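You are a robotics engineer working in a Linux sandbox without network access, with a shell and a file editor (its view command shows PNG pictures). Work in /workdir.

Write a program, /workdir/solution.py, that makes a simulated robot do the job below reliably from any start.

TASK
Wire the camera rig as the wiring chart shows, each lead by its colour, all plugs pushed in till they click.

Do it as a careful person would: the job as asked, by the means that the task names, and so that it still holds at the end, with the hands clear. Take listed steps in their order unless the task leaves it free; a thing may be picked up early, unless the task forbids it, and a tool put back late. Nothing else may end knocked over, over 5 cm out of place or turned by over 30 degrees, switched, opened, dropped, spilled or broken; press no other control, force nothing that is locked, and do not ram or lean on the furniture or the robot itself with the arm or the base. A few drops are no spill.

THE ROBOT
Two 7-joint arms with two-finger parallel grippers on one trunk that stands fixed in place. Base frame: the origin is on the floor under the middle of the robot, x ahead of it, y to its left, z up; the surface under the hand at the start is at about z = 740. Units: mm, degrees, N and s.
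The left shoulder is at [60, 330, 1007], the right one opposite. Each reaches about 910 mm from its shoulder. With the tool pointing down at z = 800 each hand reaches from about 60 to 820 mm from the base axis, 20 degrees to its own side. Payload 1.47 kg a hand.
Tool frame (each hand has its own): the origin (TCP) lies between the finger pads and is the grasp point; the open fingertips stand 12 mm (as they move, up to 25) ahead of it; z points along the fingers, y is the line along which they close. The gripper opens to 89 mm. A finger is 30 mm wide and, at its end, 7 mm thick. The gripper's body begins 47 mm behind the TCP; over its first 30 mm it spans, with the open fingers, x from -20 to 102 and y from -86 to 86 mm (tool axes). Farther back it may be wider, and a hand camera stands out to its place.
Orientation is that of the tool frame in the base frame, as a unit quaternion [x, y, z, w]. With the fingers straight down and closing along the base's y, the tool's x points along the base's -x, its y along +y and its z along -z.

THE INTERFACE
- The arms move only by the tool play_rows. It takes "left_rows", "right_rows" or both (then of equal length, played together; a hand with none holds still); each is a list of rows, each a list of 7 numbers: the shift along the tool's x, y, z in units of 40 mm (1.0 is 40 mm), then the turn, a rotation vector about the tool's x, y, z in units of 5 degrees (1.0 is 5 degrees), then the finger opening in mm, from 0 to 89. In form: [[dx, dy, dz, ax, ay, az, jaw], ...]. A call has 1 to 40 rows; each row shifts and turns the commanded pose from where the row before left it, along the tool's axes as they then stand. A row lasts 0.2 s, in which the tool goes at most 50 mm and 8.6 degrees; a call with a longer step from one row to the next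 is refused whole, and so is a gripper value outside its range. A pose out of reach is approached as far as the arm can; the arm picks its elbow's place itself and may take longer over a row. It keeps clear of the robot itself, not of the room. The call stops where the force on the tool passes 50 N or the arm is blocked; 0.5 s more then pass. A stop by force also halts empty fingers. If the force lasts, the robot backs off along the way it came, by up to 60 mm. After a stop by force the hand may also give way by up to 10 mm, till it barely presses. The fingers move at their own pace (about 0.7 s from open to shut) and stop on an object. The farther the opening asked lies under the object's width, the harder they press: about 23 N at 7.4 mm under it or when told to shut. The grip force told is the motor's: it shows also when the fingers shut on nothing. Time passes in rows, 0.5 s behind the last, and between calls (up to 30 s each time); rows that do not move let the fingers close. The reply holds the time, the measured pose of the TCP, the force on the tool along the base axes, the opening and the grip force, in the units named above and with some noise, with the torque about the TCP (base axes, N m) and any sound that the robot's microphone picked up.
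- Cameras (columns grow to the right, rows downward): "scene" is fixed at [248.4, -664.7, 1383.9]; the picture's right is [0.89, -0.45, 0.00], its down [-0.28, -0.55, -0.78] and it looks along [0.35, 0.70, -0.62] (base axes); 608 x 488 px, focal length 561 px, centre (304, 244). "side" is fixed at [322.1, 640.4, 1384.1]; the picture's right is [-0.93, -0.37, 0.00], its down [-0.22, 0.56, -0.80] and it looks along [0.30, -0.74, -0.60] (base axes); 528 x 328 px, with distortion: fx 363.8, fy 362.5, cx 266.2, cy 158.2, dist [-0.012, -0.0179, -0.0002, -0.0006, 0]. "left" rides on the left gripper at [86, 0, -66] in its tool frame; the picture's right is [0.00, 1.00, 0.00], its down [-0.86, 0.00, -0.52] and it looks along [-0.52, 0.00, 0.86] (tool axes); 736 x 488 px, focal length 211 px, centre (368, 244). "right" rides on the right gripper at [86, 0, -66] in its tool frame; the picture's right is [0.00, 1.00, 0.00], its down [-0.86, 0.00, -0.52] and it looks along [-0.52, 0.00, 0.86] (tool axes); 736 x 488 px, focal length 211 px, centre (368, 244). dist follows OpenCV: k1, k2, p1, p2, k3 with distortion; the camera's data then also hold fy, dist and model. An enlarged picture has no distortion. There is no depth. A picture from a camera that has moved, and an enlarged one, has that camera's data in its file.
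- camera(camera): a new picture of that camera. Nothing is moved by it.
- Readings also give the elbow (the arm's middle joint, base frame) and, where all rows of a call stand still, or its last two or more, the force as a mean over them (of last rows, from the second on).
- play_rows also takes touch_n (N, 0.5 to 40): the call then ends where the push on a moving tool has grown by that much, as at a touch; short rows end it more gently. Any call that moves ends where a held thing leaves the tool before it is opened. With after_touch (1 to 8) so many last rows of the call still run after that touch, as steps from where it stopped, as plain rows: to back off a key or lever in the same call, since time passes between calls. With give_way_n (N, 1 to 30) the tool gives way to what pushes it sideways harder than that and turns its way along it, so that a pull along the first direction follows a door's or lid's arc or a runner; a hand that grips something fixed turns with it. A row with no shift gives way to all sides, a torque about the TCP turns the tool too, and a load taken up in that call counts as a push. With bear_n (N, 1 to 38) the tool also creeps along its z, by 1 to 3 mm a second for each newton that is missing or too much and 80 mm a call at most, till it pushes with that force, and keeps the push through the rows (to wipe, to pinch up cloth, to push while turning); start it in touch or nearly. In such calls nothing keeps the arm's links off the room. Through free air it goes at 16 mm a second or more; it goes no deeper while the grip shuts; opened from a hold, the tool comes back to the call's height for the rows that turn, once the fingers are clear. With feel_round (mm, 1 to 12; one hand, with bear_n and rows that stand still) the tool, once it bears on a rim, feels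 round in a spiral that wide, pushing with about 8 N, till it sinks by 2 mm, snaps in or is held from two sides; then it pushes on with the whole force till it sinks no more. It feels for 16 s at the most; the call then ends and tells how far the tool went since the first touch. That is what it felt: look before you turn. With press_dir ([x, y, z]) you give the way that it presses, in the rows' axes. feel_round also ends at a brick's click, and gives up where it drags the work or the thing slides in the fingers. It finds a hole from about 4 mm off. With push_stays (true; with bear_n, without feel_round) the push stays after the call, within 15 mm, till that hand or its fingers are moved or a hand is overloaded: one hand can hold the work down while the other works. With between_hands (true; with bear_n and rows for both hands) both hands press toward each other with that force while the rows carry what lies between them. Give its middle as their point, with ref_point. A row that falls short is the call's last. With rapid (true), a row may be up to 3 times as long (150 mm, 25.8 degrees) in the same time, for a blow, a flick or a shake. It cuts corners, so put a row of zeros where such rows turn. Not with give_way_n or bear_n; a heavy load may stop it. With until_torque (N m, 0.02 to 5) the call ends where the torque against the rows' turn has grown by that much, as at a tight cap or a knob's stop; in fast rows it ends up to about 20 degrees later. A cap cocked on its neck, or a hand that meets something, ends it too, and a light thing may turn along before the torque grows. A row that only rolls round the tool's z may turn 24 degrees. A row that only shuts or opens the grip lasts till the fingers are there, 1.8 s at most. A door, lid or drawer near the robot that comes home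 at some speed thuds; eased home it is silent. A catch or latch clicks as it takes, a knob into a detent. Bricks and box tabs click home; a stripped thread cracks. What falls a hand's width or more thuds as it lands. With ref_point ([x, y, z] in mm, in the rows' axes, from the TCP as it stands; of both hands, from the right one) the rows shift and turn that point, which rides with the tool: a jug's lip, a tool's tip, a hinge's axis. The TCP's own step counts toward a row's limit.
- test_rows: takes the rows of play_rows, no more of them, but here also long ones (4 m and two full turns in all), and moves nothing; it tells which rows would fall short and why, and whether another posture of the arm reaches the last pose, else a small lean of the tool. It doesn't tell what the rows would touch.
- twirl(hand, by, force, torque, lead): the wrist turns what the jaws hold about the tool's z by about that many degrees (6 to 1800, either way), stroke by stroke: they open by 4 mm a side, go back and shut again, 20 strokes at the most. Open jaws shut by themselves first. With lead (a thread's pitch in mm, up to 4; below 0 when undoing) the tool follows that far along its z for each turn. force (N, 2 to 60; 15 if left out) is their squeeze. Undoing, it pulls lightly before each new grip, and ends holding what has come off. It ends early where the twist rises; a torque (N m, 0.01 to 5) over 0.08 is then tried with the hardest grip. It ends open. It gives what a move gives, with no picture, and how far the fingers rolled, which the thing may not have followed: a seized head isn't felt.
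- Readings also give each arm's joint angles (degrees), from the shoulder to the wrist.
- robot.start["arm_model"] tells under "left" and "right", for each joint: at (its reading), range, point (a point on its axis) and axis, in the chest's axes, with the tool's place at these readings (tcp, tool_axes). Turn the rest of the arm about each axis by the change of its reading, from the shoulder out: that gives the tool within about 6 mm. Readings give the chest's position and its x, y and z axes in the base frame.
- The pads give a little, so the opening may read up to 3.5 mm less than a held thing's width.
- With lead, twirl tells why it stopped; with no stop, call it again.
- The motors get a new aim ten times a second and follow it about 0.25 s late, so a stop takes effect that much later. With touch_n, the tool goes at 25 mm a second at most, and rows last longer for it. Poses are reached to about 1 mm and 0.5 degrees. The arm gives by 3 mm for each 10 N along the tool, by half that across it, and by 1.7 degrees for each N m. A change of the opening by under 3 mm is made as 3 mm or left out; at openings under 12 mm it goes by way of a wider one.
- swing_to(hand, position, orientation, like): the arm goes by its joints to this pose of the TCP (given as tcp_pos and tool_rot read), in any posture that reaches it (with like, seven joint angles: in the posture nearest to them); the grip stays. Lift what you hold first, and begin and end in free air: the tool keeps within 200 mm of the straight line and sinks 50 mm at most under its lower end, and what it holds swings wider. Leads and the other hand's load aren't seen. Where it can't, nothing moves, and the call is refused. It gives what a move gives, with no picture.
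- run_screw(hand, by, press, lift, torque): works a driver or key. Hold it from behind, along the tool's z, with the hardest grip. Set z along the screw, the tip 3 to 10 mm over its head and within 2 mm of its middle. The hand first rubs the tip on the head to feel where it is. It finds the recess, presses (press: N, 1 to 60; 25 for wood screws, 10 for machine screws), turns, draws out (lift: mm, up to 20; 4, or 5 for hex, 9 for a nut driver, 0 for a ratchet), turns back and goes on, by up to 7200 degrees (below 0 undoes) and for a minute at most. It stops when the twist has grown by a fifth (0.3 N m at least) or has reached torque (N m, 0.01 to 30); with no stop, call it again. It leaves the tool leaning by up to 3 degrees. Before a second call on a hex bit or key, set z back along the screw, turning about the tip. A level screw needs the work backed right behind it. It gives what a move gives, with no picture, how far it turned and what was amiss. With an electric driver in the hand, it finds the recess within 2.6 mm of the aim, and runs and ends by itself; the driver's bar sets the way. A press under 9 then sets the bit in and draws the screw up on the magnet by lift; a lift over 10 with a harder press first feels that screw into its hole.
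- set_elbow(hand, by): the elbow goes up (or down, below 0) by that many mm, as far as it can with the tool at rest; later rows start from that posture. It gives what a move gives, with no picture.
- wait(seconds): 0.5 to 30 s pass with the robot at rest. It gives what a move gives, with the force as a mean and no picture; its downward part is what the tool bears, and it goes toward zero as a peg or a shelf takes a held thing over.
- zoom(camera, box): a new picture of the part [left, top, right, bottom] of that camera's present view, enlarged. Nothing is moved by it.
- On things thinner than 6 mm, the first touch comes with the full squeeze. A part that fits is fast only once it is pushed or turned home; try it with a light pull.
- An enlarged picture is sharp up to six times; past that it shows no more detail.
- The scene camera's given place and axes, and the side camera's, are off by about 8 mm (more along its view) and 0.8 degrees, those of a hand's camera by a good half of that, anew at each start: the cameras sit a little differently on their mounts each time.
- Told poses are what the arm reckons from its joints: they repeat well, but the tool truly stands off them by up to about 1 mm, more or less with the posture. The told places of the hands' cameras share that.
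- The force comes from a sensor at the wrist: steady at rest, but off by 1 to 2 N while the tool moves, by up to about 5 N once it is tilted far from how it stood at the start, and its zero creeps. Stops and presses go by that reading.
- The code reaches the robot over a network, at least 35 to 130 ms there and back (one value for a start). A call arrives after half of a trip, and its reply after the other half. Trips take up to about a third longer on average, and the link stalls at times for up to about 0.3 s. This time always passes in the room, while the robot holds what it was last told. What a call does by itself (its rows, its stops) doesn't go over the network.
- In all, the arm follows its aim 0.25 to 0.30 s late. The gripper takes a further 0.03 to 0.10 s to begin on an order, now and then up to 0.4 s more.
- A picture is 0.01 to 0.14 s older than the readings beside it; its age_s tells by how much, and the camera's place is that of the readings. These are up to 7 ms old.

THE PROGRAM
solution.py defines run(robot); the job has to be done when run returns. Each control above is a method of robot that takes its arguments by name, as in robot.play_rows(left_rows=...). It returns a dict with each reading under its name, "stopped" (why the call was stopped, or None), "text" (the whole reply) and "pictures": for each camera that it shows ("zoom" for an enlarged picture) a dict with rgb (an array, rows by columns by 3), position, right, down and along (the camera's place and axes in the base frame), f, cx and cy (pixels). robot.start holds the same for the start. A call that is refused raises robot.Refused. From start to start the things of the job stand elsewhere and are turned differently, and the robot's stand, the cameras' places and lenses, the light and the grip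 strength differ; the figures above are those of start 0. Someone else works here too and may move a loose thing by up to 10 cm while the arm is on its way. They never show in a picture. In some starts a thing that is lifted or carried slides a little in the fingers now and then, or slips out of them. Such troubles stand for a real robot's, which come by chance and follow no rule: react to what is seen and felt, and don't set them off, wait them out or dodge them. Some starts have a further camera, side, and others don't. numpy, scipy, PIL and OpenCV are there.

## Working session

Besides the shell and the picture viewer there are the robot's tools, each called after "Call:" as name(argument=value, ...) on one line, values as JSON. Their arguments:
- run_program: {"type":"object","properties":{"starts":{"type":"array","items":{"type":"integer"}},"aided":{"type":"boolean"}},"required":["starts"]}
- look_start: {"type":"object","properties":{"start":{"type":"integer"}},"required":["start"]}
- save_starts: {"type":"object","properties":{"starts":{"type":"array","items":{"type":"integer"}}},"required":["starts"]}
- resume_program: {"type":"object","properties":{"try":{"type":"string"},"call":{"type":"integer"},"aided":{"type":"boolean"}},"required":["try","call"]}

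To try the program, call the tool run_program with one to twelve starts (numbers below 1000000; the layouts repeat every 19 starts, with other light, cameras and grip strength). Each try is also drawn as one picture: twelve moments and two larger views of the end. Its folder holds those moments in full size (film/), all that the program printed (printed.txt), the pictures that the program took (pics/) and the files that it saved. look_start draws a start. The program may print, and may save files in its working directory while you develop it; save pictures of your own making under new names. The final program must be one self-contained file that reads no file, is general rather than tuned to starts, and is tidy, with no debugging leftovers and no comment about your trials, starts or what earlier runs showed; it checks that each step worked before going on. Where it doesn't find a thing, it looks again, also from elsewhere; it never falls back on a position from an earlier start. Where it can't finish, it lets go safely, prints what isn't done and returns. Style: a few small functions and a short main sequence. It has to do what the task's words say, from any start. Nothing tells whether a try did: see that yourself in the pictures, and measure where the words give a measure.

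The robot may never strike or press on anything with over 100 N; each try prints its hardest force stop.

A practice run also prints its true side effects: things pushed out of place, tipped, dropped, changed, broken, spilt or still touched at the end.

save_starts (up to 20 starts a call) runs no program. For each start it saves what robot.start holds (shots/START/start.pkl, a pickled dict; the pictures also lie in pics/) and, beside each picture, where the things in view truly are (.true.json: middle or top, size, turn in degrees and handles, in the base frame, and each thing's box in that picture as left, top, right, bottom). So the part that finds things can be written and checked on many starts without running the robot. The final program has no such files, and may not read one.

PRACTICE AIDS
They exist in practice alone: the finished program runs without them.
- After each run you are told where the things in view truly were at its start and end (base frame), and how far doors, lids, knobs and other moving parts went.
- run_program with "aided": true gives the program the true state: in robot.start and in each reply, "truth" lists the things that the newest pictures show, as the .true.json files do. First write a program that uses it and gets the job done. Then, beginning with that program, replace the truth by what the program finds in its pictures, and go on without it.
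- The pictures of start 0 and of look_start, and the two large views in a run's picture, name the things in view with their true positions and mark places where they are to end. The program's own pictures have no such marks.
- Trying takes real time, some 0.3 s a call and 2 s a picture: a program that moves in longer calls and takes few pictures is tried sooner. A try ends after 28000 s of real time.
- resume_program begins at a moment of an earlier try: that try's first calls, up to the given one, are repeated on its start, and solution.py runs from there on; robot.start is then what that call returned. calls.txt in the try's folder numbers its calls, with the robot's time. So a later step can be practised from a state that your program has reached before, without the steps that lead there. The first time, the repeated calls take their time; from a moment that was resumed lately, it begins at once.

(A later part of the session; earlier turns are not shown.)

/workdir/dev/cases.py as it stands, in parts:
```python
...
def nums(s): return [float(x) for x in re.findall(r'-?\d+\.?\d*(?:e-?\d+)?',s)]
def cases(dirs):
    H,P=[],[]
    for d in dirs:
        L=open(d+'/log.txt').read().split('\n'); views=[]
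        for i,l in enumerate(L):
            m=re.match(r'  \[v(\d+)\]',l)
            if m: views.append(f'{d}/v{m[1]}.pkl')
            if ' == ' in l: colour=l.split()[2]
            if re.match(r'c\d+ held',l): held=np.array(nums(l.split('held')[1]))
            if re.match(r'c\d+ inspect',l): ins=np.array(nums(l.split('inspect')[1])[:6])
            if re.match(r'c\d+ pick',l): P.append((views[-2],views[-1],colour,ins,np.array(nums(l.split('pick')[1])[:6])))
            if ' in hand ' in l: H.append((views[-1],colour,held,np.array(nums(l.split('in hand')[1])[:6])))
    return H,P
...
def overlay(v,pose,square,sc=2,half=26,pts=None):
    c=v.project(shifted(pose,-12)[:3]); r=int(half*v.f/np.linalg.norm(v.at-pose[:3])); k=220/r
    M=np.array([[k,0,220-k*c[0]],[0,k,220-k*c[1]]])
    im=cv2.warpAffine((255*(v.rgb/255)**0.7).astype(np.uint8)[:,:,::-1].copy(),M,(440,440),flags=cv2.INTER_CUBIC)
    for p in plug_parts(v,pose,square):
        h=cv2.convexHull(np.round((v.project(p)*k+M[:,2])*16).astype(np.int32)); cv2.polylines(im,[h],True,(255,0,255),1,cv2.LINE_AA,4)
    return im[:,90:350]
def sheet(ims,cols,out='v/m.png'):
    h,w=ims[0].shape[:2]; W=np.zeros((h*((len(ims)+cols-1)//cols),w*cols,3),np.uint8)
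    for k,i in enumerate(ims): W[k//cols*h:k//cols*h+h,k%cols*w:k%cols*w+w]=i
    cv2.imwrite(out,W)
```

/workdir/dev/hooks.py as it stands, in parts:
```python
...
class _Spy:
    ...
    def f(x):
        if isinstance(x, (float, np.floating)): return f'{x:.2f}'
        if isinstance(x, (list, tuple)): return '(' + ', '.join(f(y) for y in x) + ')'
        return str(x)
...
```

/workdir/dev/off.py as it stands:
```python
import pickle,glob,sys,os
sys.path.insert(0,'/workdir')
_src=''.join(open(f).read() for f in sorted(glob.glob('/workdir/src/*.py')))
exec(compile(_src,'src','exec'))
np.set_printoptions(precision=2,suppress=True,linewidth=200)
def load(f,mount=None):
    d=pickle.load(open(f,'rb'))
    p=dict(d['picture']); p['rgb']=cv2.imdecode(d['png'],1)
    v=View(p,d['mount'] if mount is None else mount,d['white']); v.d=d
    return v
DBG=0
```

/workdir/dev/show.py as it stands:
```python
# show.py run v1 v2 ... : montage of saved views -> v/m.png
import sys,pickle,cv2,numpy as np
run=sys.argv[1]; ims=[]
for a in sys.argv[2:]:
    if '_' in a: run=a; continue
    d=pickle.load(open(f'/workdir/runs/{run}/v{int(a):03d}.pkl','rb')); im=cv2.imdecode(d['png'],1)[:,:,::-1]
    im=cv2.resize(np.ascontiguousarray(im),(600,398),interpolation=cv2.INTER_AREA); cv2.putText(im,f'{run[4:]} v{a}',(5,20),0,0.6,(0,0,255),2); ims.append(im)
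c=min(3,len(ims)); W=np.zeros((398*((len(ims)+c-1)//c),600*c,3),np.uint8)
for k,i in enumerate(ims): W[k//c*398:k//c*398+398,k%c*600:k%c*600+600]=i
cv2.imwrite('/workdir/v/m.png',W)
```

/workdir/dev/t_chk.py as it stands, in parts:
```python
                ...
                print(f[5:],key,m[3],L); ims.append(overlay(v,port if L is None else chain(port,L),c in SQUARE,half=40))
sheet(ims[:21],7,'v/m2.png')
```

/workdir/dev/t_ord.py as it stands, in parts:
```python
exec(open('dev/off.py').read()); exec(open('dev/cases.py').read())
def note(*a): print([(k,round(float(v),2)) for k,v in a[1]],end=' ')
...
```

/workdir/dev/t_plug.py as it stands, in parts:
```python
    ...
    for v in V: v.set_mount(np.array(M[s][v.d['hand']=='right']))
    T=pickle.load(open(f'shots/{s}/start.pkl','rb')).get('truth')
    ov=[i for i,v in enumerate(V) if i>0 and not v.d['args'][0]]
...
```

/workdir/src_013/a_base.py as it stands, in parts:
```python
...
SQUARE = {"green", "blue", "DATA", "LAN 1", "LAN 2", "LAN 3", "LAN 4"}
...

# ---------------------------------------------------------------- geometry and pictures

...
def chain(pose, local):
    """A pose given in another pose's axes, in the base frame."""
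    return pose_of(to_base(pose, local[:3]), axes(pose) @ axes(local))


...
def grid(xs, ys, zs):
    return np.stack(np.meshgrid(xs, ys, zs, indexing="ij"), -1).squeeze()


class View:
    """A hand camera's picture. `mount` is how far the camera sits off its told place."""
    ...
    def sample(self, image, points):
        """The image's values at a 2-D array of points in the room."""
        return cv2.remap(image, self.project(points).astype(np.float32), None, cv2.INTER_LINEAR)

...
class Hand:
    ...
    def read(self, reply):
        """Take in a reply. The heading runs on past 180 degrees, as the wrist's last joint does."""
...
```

```bash
cd /workdir; cat dev/seg.sh; dev/seg.sh 013_start42 245 308 190 | grep -v "call.*stop=.*touch"; echo; dev/seg.sh 013_start45 0 110 190 | grep -v "call.*stop=.*touch" | grep -v '^ *\[v0[01][0-4]'
```

```text
#!/bin/sh
# seg.sh dir from to : log lines between call numbers
awk -v a=$2 -v b=$3 '{n=-1; if (match($0,/^c[0-9]+/)) n=substr($0,2,RLENGTH-1)+0; else if (match($0,/call [0-9]+/)) n=substr($0,RSTART+5,RLENGTH-5)+0; if (n>=a && n<=b) print}' runs/$1/log.txt | cut -c1-${4:-230} | sed 's/  */ /g'
 [v042] left call 245 
c245 overview green ((1.18, [616.9 13.3 746.3 80. 0. 0. ]), (1.12, [660.4 8.8 746.3 80. 0. 0. ]))
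c245 == green (SWITCH, LAN 1) [660.4 8.8 746.3 80. 0. 0. ] left
 [v043] left call 249 green plug [659.0, 0.0, 746.0] hd 83.0 tilt 90 local [ 85.5 2.2 -111.9]
c249 inspect [658.2 11. 745.2 82.8 0.8 -1. ] 0.88 (0.88, 0.87, 0.52)
c249 crowding 0.00 0.00 0.00 True
 [v044] left call 253 green plug [659.0, 0.0, 746.0] hd 83.0 tilt 90 local [ 7.7 -2.5 -113.1]
c253 pick [658.4 11.1 745.6 82.7 0.9 -2.2] 0.74 [ -0.3 -15.1] 0.00
c259 touch -1.99 [-0.9 0. 0.8]
c261 grip -1.63 [-1.2 -0.7 2.9] 15.70
c261 held [ 19.3 0. -21.8 0. 0.4 0. ]
 [v045] left call 265 green plug [660.0, 12.0, 814.0] hd 0.0 tilt 91 local [ 8.4 0.5 -22. ]
c265 in hand [ 17.7 -0. -24.9 0. 0.4 5.6] 0.94
 call 268 t=431.7 left [668.4, 14.1, 812.6] F=[-0.7, -2.6, -0.2] heard=None stop= the force on the tool changed by as much as was asked; the commanded pose now lies on the row's lin
c268 in? 0 0 [-10.8 -0.5 -0.4 -0.2 0.1 -0.3] [-0.7 -2.6 -0.2]
 call 272 t=436.9 left [668.6, 13.8, 813.0] F=[-0.2, -1.2, -2.6] heard=None stop= the force on the tool changed by as much as was asked; the commanded pose now lies on the row's lin
c272 in? 0 2 [-10.6 -0.8 0. -0.2 0.4 -0.3] [-0.2 -1.2 -2.6]
 call 277 t=442.5 left [668.1, 13.8, 812.4] F=[-1.4, -0.9, 1.3] heard=None stop=the force on the tool changed by as much as was asked; the commanded pose now lies on the row's line
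c277 in? 0 -2 [-11.1 -0.8 -0.6 0.2 0.4 0.2] [-1.4 -0.9 1.3]
 call 283 t=448.6 left [665.9, 15.8, 812.3] F=[-0.8, 0.3, -0.2] heard=None stop=the force on the tool changed by as much as was asked; the commanded pose now lies on the row's line
c283 in? 2 0 [-13.3 1.2 -0.7 0.2 0.4 0.2] [-0.8 0.3 -0.2]
 call 285 t=451.8 left [668.3, 13.9, 812.2] F=[-1.2, 0.0, -1.6] heard=None stop=the force on the tool changed by as much as was asked; the commanded pose now lies on the row's line
c285 in? -2 0 [-10.9 -0.7 -0.8 -0.1 0. 0.2] [-1.2 0. -1.6]
 call 288 t=455.7 left [666.0, 13.6, 816.3] F=[-1.6, 0.0, 0.2] heard=None stop=the force on the tool changed by as much as was asked; the commanded pose now lies on the row's line
c288 in? 0 4 [-13.2 -1. 3.3 -0. 0.1 0.1] [-1.6 0. 0.2]
 call 293 t=461.2 left [666.2, 14.4, 809.6] F=[0.0, -0.1, 0.0] heard=None stop=the force on the tool changed by as much as was asked; the commanded pose now lies on the row's line
c293 in? 0 -4 [-13. -0.2 -3.4 0.1 0. 0.1] [ 0. -0.1 0. ]
 [v046] left call 298 green plug [661.0, 13.0, 814.0] hd 0.0 tilt 90 local [ 8.1 0.4 -22.4]
c298 in hand [ 17.3 -0. -24.9 0. 0.8 2.3] 0.95
 call 301 t=471.3 left [673.8, 12.4, 812.2] F=[0.0, -1.1, -1.2] heard=None stop= the force on the tool changed by as much as was asked; the commanded pose now lies on the row's lin
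c301 in? 0 0 [-5.4 -0.8 -0.8 0.1 0.2 0.2] [ 0. -1.1 -1.2]
 call 302 t=474.3 left [679.0, 12.3, 812.4] F=[-1.4, -1.5, -0.6] heard=snap stop= the force on the tool changed by as much as was asked; the commanded pose now lies on the row's lin
c302 push 20 True [-18. 0.1 24.1] [-1.4 -1.5 -0.6]
c302 DONE (SWITCH, LAN 1)
 [v047] left call 308 
c308 overview green ((1.15, [625.2 32.5 746.3 40. 0. 0. ]))
c308 == green (CAMERA A, DATA) [625.2 32.5 746.3 40. 0. 0. ] left

 [v005] left call 18 
 [v006] left call 21 
 [v007] left call 24 
c24 left [-5. -2.8 0.4 0.1 -0.3 0. ] {'CAMERA A': array([698.7, 226.8, 790.3, -0.2, 0. , 0. ]), 'TRIGGER': array([698.8, 41.7, 790.6, -0.2, 0. , 0. ])}
 [v008] right call 29 
 [v009] right call 32 
c45 right [-1.3 0.7 1.8 -0.1 0. 0.6] {'SWITCH': array([ 700.2, -144.6, 790.8, 0.1, 0. , 0. ]), 'CAMERA B': array([ 700.1, -334.6, 791.1, 0.1, 0. , 0. ])}
c48 covers ((gy, 0.10), (bg, 2.29), (og, 0.10), (gb, 0.50), (ob, 2.08), (yo, 0.60), (go, 1.10))
 [v015] left call 52 orange plug [497.0, 16.0, 746.0] hd -85.0 tilt 90 local [ -85.2 -4. -209.7]
c52 overview green ((1.07, [ 628. -147. 746.3 90. 0. 0. ]), (0.98, [ 675.4 -148.7 746.3 80. 0. 0. ]))
c52 == green (SWITCH, LAN 1) [ 675.4 -148.7 746.3 80. 0. 0. ] right
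 [v016] right call 57 green plug [670.0, -158.0, 746.0] hd 91.0 tilt 90 local [ 89.7 3.6 -111.8]
c57 inspect [ 670.6 -146.6 746.5 90.3 1. -0.9] 0.94 (0.94, 0.83, 0.62)
c57 crowding 0.00 0.00 0.00 True
 [v017] right call 61 green plug [670.0, -158.0, 746.0] hd 91.0 tilt 90 local [ 7.1 1. -114.4]
c61 pick [ 670.5 -146.7 746.9 90.4 0.1 0.5] 0.92 [ -4.2 -20.9] 0.00
c66 touch -0.75 [-0.3 -0.2 0.6]
c68 grip -1.42 [-0.3 0.2 2.6] 16.80
c68 held [ 18.5 -0. -23.8 -0. 0.2 0. ]
 [v018] right call 72 green plug [663.0, -87.0, 813.0] hd 0.0 tilt 90 local [ 6.7 0.7 -23.8]
c72 in hand [ 18. -0. -24.3 0. -0.1 16.5] 0.94
 call 76 t=114.3 right [670.4, -81.0, 813.9] F=[-1.0, -0.5, -0.2] heard=None stop= the force on the tool changed by as much as was asked; the commanded pose now lies on the row's lin
c76 in? 0 0 [-11.5 -0.2 0. -0.5 0.1 -0.2] [-1. -0.5 -0.2]
 call 78 t=117.4 right [670.1, -81.4, 814.6] F=[-1.3, -0.7, -0.1] heard=None stop= the force on the tool changed by as much as was asked; the commanded pose now lies on the row's lin
c78 in? 0 2 [-11.8 -0.6 0.7 0.2 0.5 0.2] [-1.3 -0.7 -0.1]
 call 81 t=121.2 right [668.8, -80.3, 812.5] F=[-0.3, -0.2, 0.2] heard=None stop= the force on the tool changed by as much as was asked; the commanded pose now lies on the row's lin
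c81 in? 0 -2 [-13.1 0.5 -1.4 -0.6 0.4 0. ] [-0.3 -0.2 0.2]
 call 84 t=124.8 right [667.7, -78.6, 813.6] F=[-0.9, 0.3, -0.6] heard=None stop= the force on the tool changed by as much as was asked; the commanded pose now lies on the row's lin
c84 in? 2 0 [-14.2 2.2 -0.3 -0.1 0.1 0. ] [-0.9 0.3 -0.6]
 call 88 t=129.8 right [670.2, -81.6, 814.4] F=[-1.2, 1.5, 1.1] heard=None stop= the force on the tool changed by as much as was asked; the commanded pose now lies on the row's lin
c88 in? -2 0 [-11.7 -0.8 0.5 0.1 0. 0. ] [-1.2 1.5 1.1]
 call 91 t=134.0 right [670.0, -81.1, 814.9] F=[-0.5, 0.5, -2.6] heard=None stop= the force on the tool changed by as much as was asked; the commanded pose now lies on the row's lin
c91 in? 0 4 [-11.9 -0.3 1. -0.4 0.5 -0.1] [-0.5 0.5 -2.6]
 call 94 t=138.0 right [668.0, -80.2, 810.0] F=[-0.5, 0.4, -0.2] heard=None stop= the force on the tool changed by as much as was asked; the commanded pose now lies on the row's lin
c94 in? 0 -4 [-13.9 0.6 -3.9 -0.1 0.3 -0.1] [-0.5 0.4 -0.2]
 [v019] right call 99 green plug [662.0, -87.0, 812.0] hd 0.0 tilt 88 local [ 6.3 0.6 -24.4]
c99 in hand [ 17.9 -0. -25.5 0. 2.3 10. ] 0.94
 call 102 t=148.7 right [675.1, -84.1, 814.1] F=[0.6, 0.3, -0.9] heard=None stop=: the force on the tool changed by as much as was asked; the commanded pose now lies on the row's li
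c102 in? 0 0 [-6. -0.6 -0.4 -0.3 0.2 0.1] [ 0.6 0.3 -0.9]
 call 103 t=151.9 right [680.1, -83.8, 814.2] F=[-1.1, 0.3, -0.9] heard=snap stop=: the force on the tool changed by as much as was asked; the commanded pose now lies on the row's li
c103 push 20 True [-20.1 3.8 23.4] [-1.1 0.3 -0.9]
c103 DONE (SWITCH, LAN 1)
 [v020] left call 110 orange plug [497.0, 16.0, 746.0] hd -85.0 tilt 90 local [ -85.9 -4.9 -206.6]
c110 overview green ((0.88, [ 627.4 -157.7 746.3 80. 0. 0. ]), (0.75, [ 632.8 -226.7 746.3 -70. 0. 0. ]), (0.70, [ 691.6 -332.3 746.3 -100. 0. 0. ]), (0.62, [ 6
c110 == green (CAMERA A, DATA) [ 627.4 -157.7 746.3 80. 0. 0. ] right
```

```bash
cd /workdir; dev/seg.sh 013_start53 246 490 170 | grep -v "call.*stop=.*the force on the tool changed"
```

```text
 [v042] left call 246 
c246 overview green ((1.15, [628.6 -1.7 746.3 100. 0. 0. ]), (1.13, [670.6 11.8 746.3 100. 0. 0. ]))
c246 == green (SWITCH, LAN 1) [670.6 11.8 746.3 100. 0. 0. ] left
 [v043] left call 250 green plug [671.0, 1.0, 746.0] hd 106.0 tilt 90 local [ 83.9 1.1 -111.9]
c250 inspect [667.1 13.1 745.7 106.1 -0. -2.1] 0.89 (0.89, 0.89, 0.58)
c250 crowding 0.00 0.00 0.00 True
 [v044] left call 254 green plug [671.0, 1.0, 746.0] hd 106.0 tilt 90 local [ 5.3 -1.3 -113.7]
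c254 pick [667.1 13.3 746.8 106. 0.5 -2.5] 0.75 [ -0.2 -23.7] 0.00
c260 touch -1.48 [-0.2 0.3 0.5]
c262 grip -1.89 [-0.7 0.9 2.5] 16.70
c262 held [ 18.8 0. -24.2 -0. -0.2 0. ]
 [v045] left call 266 green plug [660.0, 14.0, 811.0] hd 0.0 tilt 91 local [ 5.5 0.6 -24.9]
c266 in hand [ 17. 0. -25.7 -0. -0.4 18.2] 0.91
c269 in? 0 0 [-10.3 -1.3 0.7 0. 0.4 -0.1] [-2. -0.1 1.9]
c270 push 20 False [-27.9 6.7 24.7] [-2.8 -0.6 1.8]
c271 push 30 False [-26.2 6.1 24.5] [-4.1 0.7 2.7]
c273 in? 0 2 [-9.4 -1.3 0.6 -0.4 0.7 0. ] [-1.5 -1.4 -0.6]
c274 push 20 False [-27. 6.6 24.7] [-1.9 -1.6 -0.4]
c275 push 30 False [-26.2 6.3 25.3] [-4.5 1.3 2.7]
c278 in? 0 -2 [-10.7 -1. -1.4 -0.3 0. -0.1] [-2. 1.4 1.9]
c282 in? 2 0 [-11.6 0.7 -1.5 0. 0.3 -0.2] [-1.7 0.9 0.2]
c285 in? -2 0 [-9.5 -1.5 0.5 0. 0.5 0.3] [-1.1 0.8 0.3]
c286 push 20 False [-27. 6.3 24.4] [-4. 2.3 1.2]
c287 push 30 False [-25.8 6.1 24.9] [-4.4 2.6 2.6]
c290 in? 0 4 [-10.9 -0.1 3.5 0. 0.4 -0.2] [-1.7 0.5 -0.5]
c294 in? 0 -4 [-11.1 -0.3 -4.6 -0.2 0.6 0.3] [-2.1 0.9 0.5]
 [v046] left call 299 green plug [660.0, 13.0, 812.0] hd 0.0 tilt 93 local [ 4.5 -0.5 -25.3]
c299 in hand [ 15.4 0. -25.6 -0. -2.5 10.9] 0.92
c299 aside [575.2 20. 768.8 106.2 0. 0. ]
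 [v047] left call 309 
c309 check (SWITCH, LAN 1) None
 [v048] left call 312 
c312 overview green ((1.19, [573.1 34.3 746.3 100. 0. 0. ]), (1.12, [643. 28.2 746.3 50. 0. 0. ]), (0.68, [ 577. -54.7 746.3 -130. 0. 0. ]), (0
c312 == green (SWITCH, LAN 1) [643. 28.2 746.3 50. 0. 0. ] left
 [v049] left call 316 green plug [635.0, 20.0, 746.0] hd 59.0 tilt 90 local [ 88.7 1.3 -111.8]
c316 inspect [641.7 31.5 746.3 58.5 0.7 -0.1] 0.95 (0.95, 0.80, 0.52)
c316 crowding 0.00 0.00 0.00 True
 [v050] left call 320 green plug [635.0, 20.0, 746.0] hd 59.0 tilt 90 local [ 5.7 0.2 -110.8]
c320 pick [641.6 31.5 746.5 58.5 0.3 -0.2] 0.74 [-12. -0.] 0.00
c325 touch -0.21 [-0.8 0. 0.5]
c327 grip -0.21 [-0.4 0. -0.2] 14.30
c327 held [ 18.6 0. -25.3 0. 11.6 -0. ]
 [v051] left call 331 green plug [660.0, 13.0, 816.0] hd 0.0 tilt 91 local [ 5.8 -0.9 -22.4]
c331 in hand [ 17.6 0. -25.5 -0. 11.5 0.2] 1.00
c334 in? 0 0 [-3.9 -0.8 0. -0.3 0.2 0. ] [-1.5 -0.6 -0.5]
c335 push 20 True [-22. -0.7 21.5] [-2.2 -1.4 -1. ]
c335 DONE (SWITCH, LAN 1)
 [v052] left call 341 
c341 overview green ((1.09, [563.2 78.7 746.3 110. 0. 0. ]))
c341 == green (CAMERA A, DATA) [563.2 78.7 746.3 110. 0. 0. ] left
 [v053] left call 345 green plug [567.0, 66.0, 758.0] hd 107.0 tilt 54 local [ 85.7 -0.4 -99.9]
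c345 inspect [565.5 79.3 745.5 98. 23.4 -19. ] 0.66 (0.66, 0.65, 0.60)
 [v054] left call 348 
c348 overview green ((1.08, [563.2 78.7 746.3 110. 0. 0. ]))
c348 == green (CAMERA A, DATA) [563.2 78.7 746.3 110. 0. 0. ] left
 [v055] left call 352 green plug [567.0, 66.0, 758.0] hd 107.0 tilt 54 local [ 86.1 0. -100. ]
c352 inspect [565.6 78. 746.2 98.1 35.6 -18.4] 0.68 (0.62, 0.68, 0.56)
c352 crowding 79.69 245.97 116.02 True
c352 pull free ((0, 585), (1, 895), (2, 811), (3, 130), (4, 42)) 4 [570.6 42.6 781.8 98.1 0. 0. ] 4.80 [-47.8 31.3 0. 0. 0. 0. ] 0
c357 grip 0.37 [-0.2 0.3 -0.1] 0.00
 [v056] left call 364 
c364 overview green ((1.07, [565.6 82.3 746.3 100. 0. 0. ]))
c364 == green (CAMERA A, DATA) [565.6 82.3 746.3 100. 0. 0. ] left
 [v057] left call 368 green plug [565.0, 75.0, 750.0] hd 100.0 tilt 75 local [ 92.2 1.8 -107.8]
c368 inspect [563.7 87.9 747.3 100.2 17.9 -2. ] 0.77 (0.73, 0.77, 0.47)
c368 crowding 67.06 200.78 14.38 True
c368 pull free ((0, 68), (1, 283), (2, 455), (3, 451), (4, 53)) 4 [571.1 46.7 770.9 100.2 0. 0. ] 4.80 [-54.9 -0.1 0. -0. 0. 0. ] 0
c374 grip 2.22 [ 0.2 -0.1 3.1] 3.30
c376 carry failed True 3.30 3.30 [ 3.5 1.3 -0.7]
 [v058] left call 384 
c384 overview green ((0.73, [583. 100.5 746.3 90. 0. 0. ]))
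c384 == green (CAMERA A, DATA) [583. 100.5 746.3 90. 0. 0. ] left
 [v059] left call 388 green plug [581.0, 87.0, 750.0] hd 93.0 tilt 76 local [ 86.2 2.9 -109.1]
c388 inspect [580.5 99.7 747.2 92.5 17.5 0.1] 0.72 (0.63, 0.72, 0.51)
c388 crowding 64.41 210.04 40.61 True
c388 pull free ((0, 250), (1, 514), (2, 522), (3, 78), (4, 33)) 3 [581.8 69.2 766.8 92.5 0. 0. ] 4.80 [-45.3 28.4 0. -0. 0. 0. ] 0
c395 touch 7.10 [1.5 0.4 2. ]
c396 touch 6.51 [1.9 0.7 2.1]
 [v060] left call 404 
c404 overview green ((1.16, [586. 102. 746.3 90. 0. 0. ]), (0.63, [ 576. -14.1 746.3 -120. 0. 0. ]))
c404 == green (CAMERA A, DATA) [586. 102. 746.3 90. 0. 0. ] left
 [v061] left call 408 green plug [587.0, 91.0, 749.0] hd 87.0 tilt 77 local [ 88.9 -0.8 -109.6]
c408 inspect [587.4 103.6 747.5 86.9 19.3 0.1] 0.74 (0.66, 0.74, 0.63)
c408 crowding 65.00 208.17 33.98 True
c408 pull free ((0, 277), (1, 497), (2, 504), (3, 62), (4, 35)) 3 [585.7 73.4 768. 86.9 0. 0. ] 4.80 [-58.4 56.3 0. 0. 0. 0. ] 0
c413 touch 4.13 [1.5 0.1 2.2]
c414 touch 3.46 [2.2 0.1 2.3]
c416 grip 3.35 [1. 0.1 1.1] 14.70
c418 carry failed True 14.70 14.70 [ 2.3 -0.1 -1.3]
 [v062] left call 426 
c426 overview green ((0.75, [581.5 130.5 746.3 90. 0. 0. ]))
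c426 == green (CAMERA A, DATA) [581.5 130.5 746.3 90. 0. 0. ] left
 [v063] left call 430 green plug [584.0, 119.0, 749.0] hd 86.0 tilt 80 local [ 87.3 -2.2 -109.2]
c430 inspect [585.5 131.7 745.9 85.7 11.6 -0.1] 0.82 (0.82, 0.82, 0.60)
c430 crowding 24.85 78.04 0.60 True
c430 pull free ((0, 62), (1, 70), (2, 251), (3, 392), (4, 233), (5, 52), (6, 48), (7, 56), (8, 64), (9, 72), (10, 80), (11, 197), (12, 403), (13, 417), (14, 260)) 5 [581.
c435 touch -0.00 [-0.5 0.3 0.2]
c437 grip -0.00 [-0.2 0.1 -0.2] 3.30
c442 ease [ 2.7 -0.2 -0.3] [525.6 97.3 787.8 85.5 -0. -0.5]
 [v064] right call 449 blue plug [688.0, -253.0, 790.0] hd 0.0 tilt 90 local [ 80.1 0.8 -95.7]
c449 check (CAMERA B, DATA) [ 0.8 0.5 -0.1 -0.5 -0. -1.8]
 [v065] right call 452 orange plug [688.0, -217.0, 790.0] hd 0.0 tilt 90 local [ 79.8 -0. -95.3]
c452 check (CAMERA B, SYNC) [ 1.5 0.5 -0.1 -0.5 -0. -0. ]
 [v066] right call 455 blue plug [688.0, -64.0, 790.0] hd 0.0 tilt 90 local [ 80.9 -0.2 -95. ]
c455 check (SWITCH, LAN 3) [ 0.7 0.4 -0. -0. -0. -0.5]
 [v067] left call 459 green plug [687.0, 12.0, 790.0] hd 0.0 tilt 90 local [ 80.2 -1.9 -91.3]
c459 check (SWITCH, LAN 1) [ 0.3 -0.8 -0. -0. -0. -0.1]
 [v068] left call 462 orange plug [685.0, 100.0, 790.0] hd 0.0 tilt 90 local [ 77.9 -1. -92.8]
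c462 check (TRIGGER, OUT 3) [-2.2 -0.8 -0.1 -0.4 0.2 0. ]
c468 grip -0.73 [-1. -1.2 -0.8] 12.80
c469 push 20 False [-17.5 -0.9 18.5] [-1.6 -2. -0.3]
c470 push 30 False [-14.5 -0.9 17.3] [-2.7 -0.4 0.3]
c472 ease [-2.8 0.1 0.1] [685.1 100.7 825.4 -0. 2.3 0. ]
 [v069] left call 478 orange plug [688.0, 100.0, 790.0] hd 0.0 tilt 91 local [ 81.1 -2.3 -93.4]
c478 check (TRIGGER, OUT 3) [ 1. -0.8 0. -0.2 -0.2 0. ]
 [v070] left call 481 yellow plug [688.0, 140.0, 790.0] hd 0.0 tilt 90 local [ 80.2 -0.5 -93.1]
c481 check (TRIGGER, OUT 2) [ 0.7 -1. -0. -0.7 0.2 -0. ]
 [v071] left call 484 yellow plug [688.0, 343.0, 790.0] hd 0.0 tilt 90 local [ 82. 34.5 -92.6]
c484 check (CAMERA A, DATA) None
 [v072] left call 487 yellow plug [688.0, 343.0, 790.0] hd 0.0 tilt 90 local [ 79.9 -2.7 -93.4]
c487 check (CAMERA A, SYNC) [ 0.7 -0.6 -0. -0.1 -0. 0. ]
 [v073] left call 490 
c490 overview green ((0.99, [529. 144. 746.3 90. 0. 0. ]), (0.69, [545. -4.9 746.3 60. 0. 0. ]))
c490 == green (CAMERA A, DATA) [529. 144. 746.3 90. 0. 0. ] left
```

```bash
cd /workdir; for a in "39 288 319" "44 144 176" "46 307 337" "38 234 243"; do set -- $a; dev/seg.sh 013_start$1 $2 $3 170 | grep -v "call.*stop=.*the force on the tool changed" | grep -v "check\|overview"; echo; done
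```

```text
 [v045] left call 288 
c288 == green (CAMERA A, DATA) [649.1 -46. 746.3 30. 0. 0. ] left
 [v046] left call 292 green plug [635.0, -54.0, 746.0] hd 28.0 tilt 90 local [ 82.7 1. -111. ]
c292 inspect [646.5 -47.5 746. 28.2 0.2 -0.2] 0.92 (0.92, 0.89, 0.43)
c292 crowding 0.00 220.09 0.74 True
 [v047] left call 296 green plug [635.0, -54.0, 746.0] hd 28.0 tilt 90 local [ 6.7 -0.2 -111.3]
c296 pick [646.5 -47.5 745.9 28.2 0.5 -0.4] 0.88 [-12. 0.1] 4.80
c302 touch 0.44 [-0.8 0.1 0.7]
c304 grip 5.43 [-1.3 -0.4 0. ] 14.40
c304 held [ 18.9 -0. -31.2 0. 12.2 0. ]
c306 carry failed True 14.40 14.40 [-0.2 -3.8 -0.6]
c306 aside [578.5 -36.6 772.8 27.8 0. 0. ]
 [v048] left call 316 yellow plug [688.0, 293.0, 790.0] hd 0.0 tilt 90 local [ 80.3 34.5 -93.7]
 [v049] left call 319 
c319 == green (CAMERA A, DATA) [618.7 7.3 746.3 20. 0. 0. ] left

 [v027] left call 144 
c144 == green (CAMERA A, DATA) [611.7 -56. 746.3 40. 0. 0. ] left
 [v028] left call 148 blue plug [549.0, -85.0, 746.0] hd 66.0 tilt 90 local [ 33.4 17.9 -111.2]
c148 inspect [610.4 -53.6 746. 47.3 3. -0.2] 0.93 (0.93, 0.93, 0.47)
c148 crowding 0.00 196.05 35.53 True
 [v029] left call 152 green plug [602.0, -62.0, 746.0] hd 48.0 tilt 90 local [ 7. 0.2 -109.7]
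c152 pick [610.5 -53.4 746.9 47.2 0.3 0.5] 0.63 [-8.2 -0.2] 4.80
c158 touch 5.25 [0.7 0.3 1.5]
c159 touch 5.30 [1. 0.1 1.6]
c161 grip 9.03 [ 1.7 -0.2 4.7] 15.10
c161 held [ 18.1 0. -32.4 0. 8. 0. ]
c163 carry failed True 3.60 15.10 [ 4.9 -8.4 -3.3]
c163 aside [558.9 -37.4 775.9 47.2 0. 0. ]
c165 carry failed True 3.20 3.60 [ 7.6 -3.8 -3. ]
 [v030] left call 173 yellow plug [688.0, 293.0, 790.0] hd 0.0 tilt 90 local [ 79.8 35.6 -93.4]
 [v031] left call 176 
c176 == green (CAMERA A, DATA) [591.5 104.6 746.3 60. 0. 0. ] left

 [v049] left call 307 green plug [525.0, 30.0, 750.0] hd 118.0 tilt 75 local [ -59.5 10. -218.8]
c307 == green (CAMERA A, DATA) [519. 41.6 746.3 120. 0. 0. ] left
 [v050] left call 311 green plug [525.0, 30.0, 750.0] hd 118.0 tilt 75 local [ 85.7 0.7 -107.9]
c311 inspect [520.2 40.2 747. 117.6 22. 0.7] 0.84 (0.83, 0.84, 0.49)
c311 crowding 0.00 0.00 0.00 True
 [v051] left call 315 green plug [525.0, 30.0, 750.0] hd 118.0 tilt 75 local [ 9.2 0.7 -103.3]
c315 pick [520.1 40.2 746.1 117.6 21.3 -1.3] 0.58 [ 0.1 -0.1] 0.00
c320 touch 0.40 [-0.2 0.3 0.4]
c322 grip 0.40 [-0.1 0.4 0.3] 14.40
c322 held [ 20.6 -0. -19.2 0. 21.2 -0. ]
c324 carry failed True 14.40 14.40 [ 0.6 -4.5 -0.9]
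c324 aside [577. 27.3 765.4 117.6 0. 0. ]
 [v052] left call 334 yellow plug [688.0, 343.0, 790.0] hd 0.0 tilt 90 local [ 79.2 36.5 -93.8]
 [v053] left call 337 
c337 == green (CAMERA A, DATA) [584.5 58.5 746.3 90. 0. 0. ] left

 [v039] left call 234 
c234 == green (SWITCH, LAN 1) [ 660.4 -216.8 746.3 -80. 0. 0. ] right
 [v040] right call 239 green plug [656.0, -176.0, 746.0] hd 73.0 tilt 90 local [ 57.5 2.9 -111.8]
c239 inspect [ 656.9 -175.3 750.9 81.4 50.1 -1.4] 0.46 (0.32, 0.37, 0.46)
c239 == green (CAMERA A, DATA) [ 572.3 -311. 746.3 -140. 0. 0. ] right
 [v041] right call 243 
c243 inspect [ 593.8 -294.9 746.2 -127.5 -3.8 0.5] 0.51 (0.51, 0.46, 0.42)
c243 == green (SWITCH, LAN 1) [ 649. -230.5 746.3 -90. 0. 0. ] right
```

```bash
cd /workdir; python dev/show.py 013_start39 45 46 013_start44 28 013_start46 49 013_start38 39 40 013_start53 52 53 57
```

```text
(no output)
```

View /workdir/v/m.png

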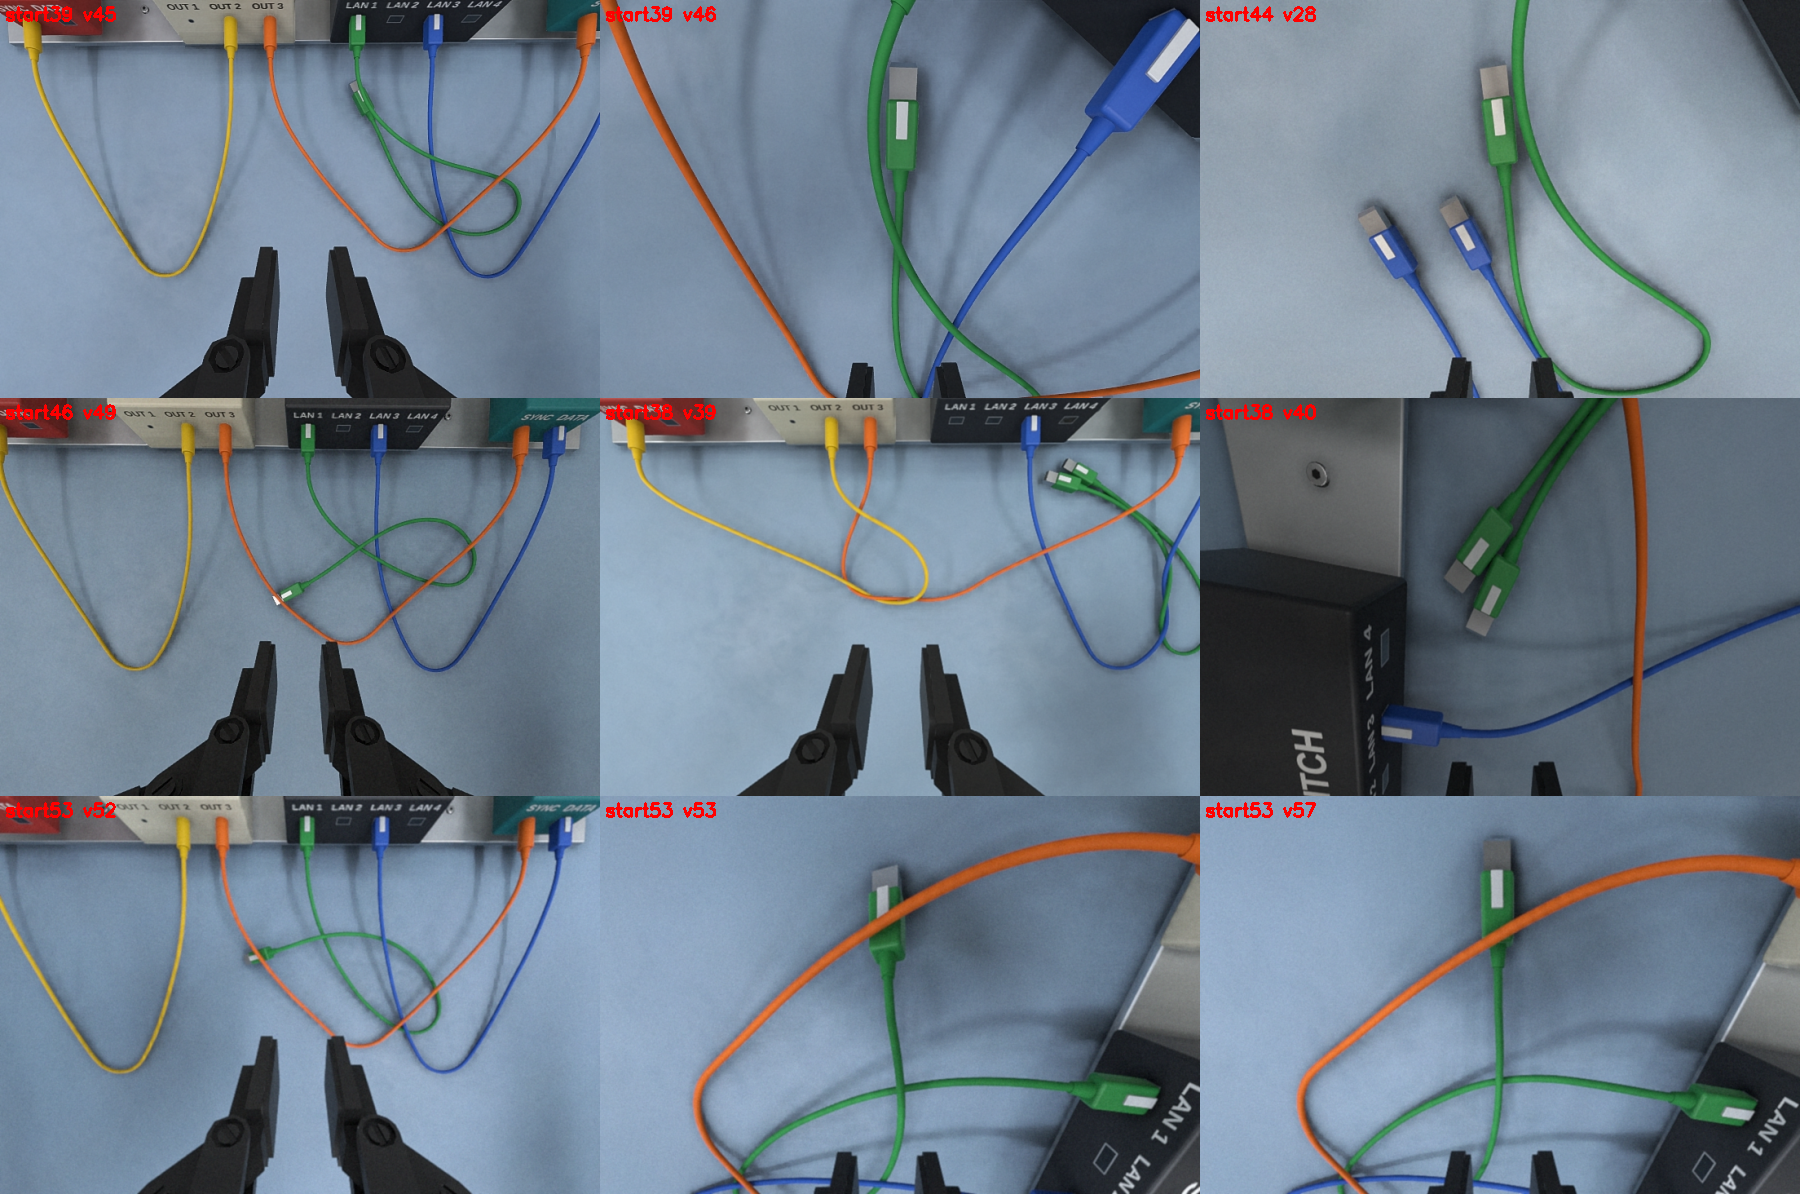

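```bash
cd /workdir; cat > dev/t_roll.py <<'E'
exec(open('dev/off.py').read()); exec(open('dev/cases.py').read())
ims=[]
for d in sorted(sum([glob.glob(a) for a in sys.argv[1:]],[])):
    L=open(d+'/log.txt').read().split('\n')
    for i,l in enumerate(L):
        m=re.match(r'  \[v(\d+)\]',l)
        if m: f=f'{d}/v{m[1]}.pkl'; vl=l
        if ' == ' in l: c=l.split()[2]
        if ' in hand ' in l and c in SQUARE:
            n=nums(l.split('in hand')[1])
            if abs(n[5])>3 and n[6]>0.8:
                v=load(f); w=v.d['width']; r=np.arange(0,30,.1); ww=14.4*np.cos(np.radians(r))+9.7*np.sin(np.radians(r))
                nxt=[x for x in L[i+1:i+12] if re.match(r'c\d+ (in\?|push)',x)][:3]
                print(f[5:],w,round(np.interp(w,ww,r),1),n[5],n[4],' / '.join(re.sub(r' +',' ',x.split(' ',1)[1])[:26] for x in nxt)); ims.append(overlay(v,chain(v.d['pose'],np.array(n[:6])+[0,0,0,0,.4,0]),True,half=24))
sheet(ims[:14],7,'v/m2.png')
E
python dev/t_roll.py 'runs/010_*' 'runs/012_*' 'runs/013_*'
```

```text
010_start0/v025.pkl 16.0 11.1 18.0 2.8 in? 0 0 [-5.4 -0.2 -0. 0.  / push 20 False [-24.9 7.7 2 / push 30 True [-18. 7.8 23.
010_start0/v029.pkl 14.8 2.4 -5.6 7.5 in? 0 0 [-5.8 0.2 0.1 0.3  / push 20 True [-30.6 -2.4 2
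010_start1/v025.pkl 15.6 7.9 10.7 0.6 in? 0 0 [-9.7 -0.2 -0.1 0. / push 20 False [-28. 4.1 22 / push 30 False [-20.7 4.2 2
010_start1/v026.pkl 15.2 5.1 7.6 3.4 in? 0 0 [-4.9 -0.4 0.5 0.1 / push 20 True [-18.8 3. 23.
010_start2/v025.pkl 16.0 11.1 15.9 7.2 in? 0 0 [-13. 0. -0.4 0. 0 / in? 0 2 [-13.3 0.2 1.8 -0. / in? 0 -2 [-13.1 0.2 -2.5 -
010_start2/v026.pkl 15.7 8.7 12.6 7.8 in? 0 0 [-5.4 -1.1 -0.2 -0 / push 20 False [-27.4 4.5 2 / push 30 True [-21. 5.1 23.
010_start3/v052.pkl 14.7 1.8 4.4 0.0 in? 0 0 [-5. 0.5 -0.2 -0.  / push 20 True [-19.4 2.3 21
010_start4/v039.pkl 15.2 5.1 5.9 0.8 in? 0 0 [-14.1 -1. -1. -0. / in? 0 2 [-6.7 0.9 -0.3 0.3 / push 20 False [-24.9 3.2 2
010_start7/v025.pkl 15.5 7.2 14.6 0.7 in? 0 0 [-7.5 -0.1 0.3 0.1 / push 20 False [-25.5 6.1 2 / push 30 True [-16.7 6.4 22
010_start9/v025.pkl 15.0 3.7 4.9 -0.3 in? 0 0 [-4.5 0.1 -0.2 -0. / push 20 True [-18.1 2.1 21
012_start18/v030.pkl 14.8 2.4 5.0 0.4 in? 0 0 [-5.4 -0.6 -0.2 0. / push 20 False [-23.6 1.6 2 / push 30 True [-14.7 1.9 22
013_start38/v060.pkl 15.2 5.1 15.9 11.6 in? 0 0 [-5.8 -2.6 -0.6 -0 / push 20 True [-24.1 4.1 27
013_start39/v044.pkl 15.4 6.5 5.8 1.1 in? 0 0 [-4.8 -0.5 -0.8 -0 / push 20 True [-19.4 2.1 20
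013_start41/v049.pkl 15.2 5.1 4.5 -0.3 in? 0 0 [-5.3 -1.2 0.1 0.  / push 20 True [-18.4 0.6 21
013_start42/v045.pkl 14.9 3.1 5.6 0.4 in? 0 0 [-10.8 -0.5 -0.4 - / in? 0 2 [-10.6 -0.8 0. -0. / in? 0 -2 [-11.1 -0.8 -0.6 
013_start45/v018.pkl 16.1 12.0 16.5 -0.1 in? 0 0 [-11.5 -0.2 0. -0. / in? 0 2 [-11.8 -0.6 0.7 0. / in? 0 -2 [-13.1 0.5 -1.4 -
013_start45/v019.pkl 15.2 5.1 10.0 2.3 in? 0 0 [-6. -0.6 -0.4 -0. / push 20 True [-20.1 3.8 23
013_start53/v045.pkl 15.6 7.9 18.2 -0.4 in? 0 0 [-10.3 -1.3 0.7 0. / push 20 False [-27.9 6.7 2 / push 30 False [-26.2 6.1 2
013_start53/v046.pkl 15.2 5.1 10.9 -2.5 
013_start54/v043.pkl 15.2 5.1 4.3 -0.0 in? 0 0 [-4.6 0.2 0.3 0.2  / push 20 True [-17.2 2.1 22
```

View /workdir/runs/013_start51/film/11_551s.png

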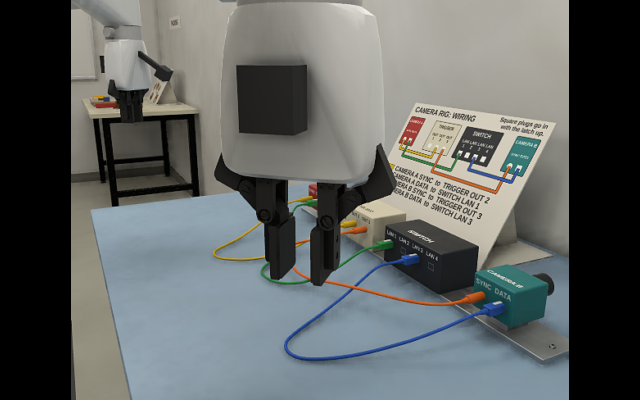

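```bash
cd /workdir; cat > dev/lay.py <<'E'
exec(open('dev/off.py').read())
import pickle
ims=[]
for s in (0,2,3,4,5,6,8,14,17):
    st=pickle.load(open(f'shots/{s}/start.pkl','rb'))
    acc=[]
    for h in('left','right'):
        p=st['pictures'][h]; v=View(p,np.zeros(6),np.ones(3))
        acc.append(v.sample(v.rgb,grid(np.arange(760,100,-2.),np.arange(560,-560,-2.),[743])))
    im=np.where((np.arange(560)<280)[None,:,None],acc[0],acc[1])
    im=(255*(im/255)**0.7).astype(np.uint8)[:,:,::-1].copy()
    for x in (200,300,400,500,600): cv2.line(im,(0,(760-x)//2),(12,(760-x)//2),(0,0,255),1); cv2.putText(im,str(x),(14,(760-x)//2+4),0,.4,(0,0,255),1)
    cv2.putText(im,str(s),(500,25),0,.7,(0,0,255),2); ims.append(im)
W=np.vstack([np.hstack(ims[i:i+3]) for i in (0,3,6)]); cv2.imwrite('v/m.png',W)
E
python dev/lay.py
```

```text
(no output)
```

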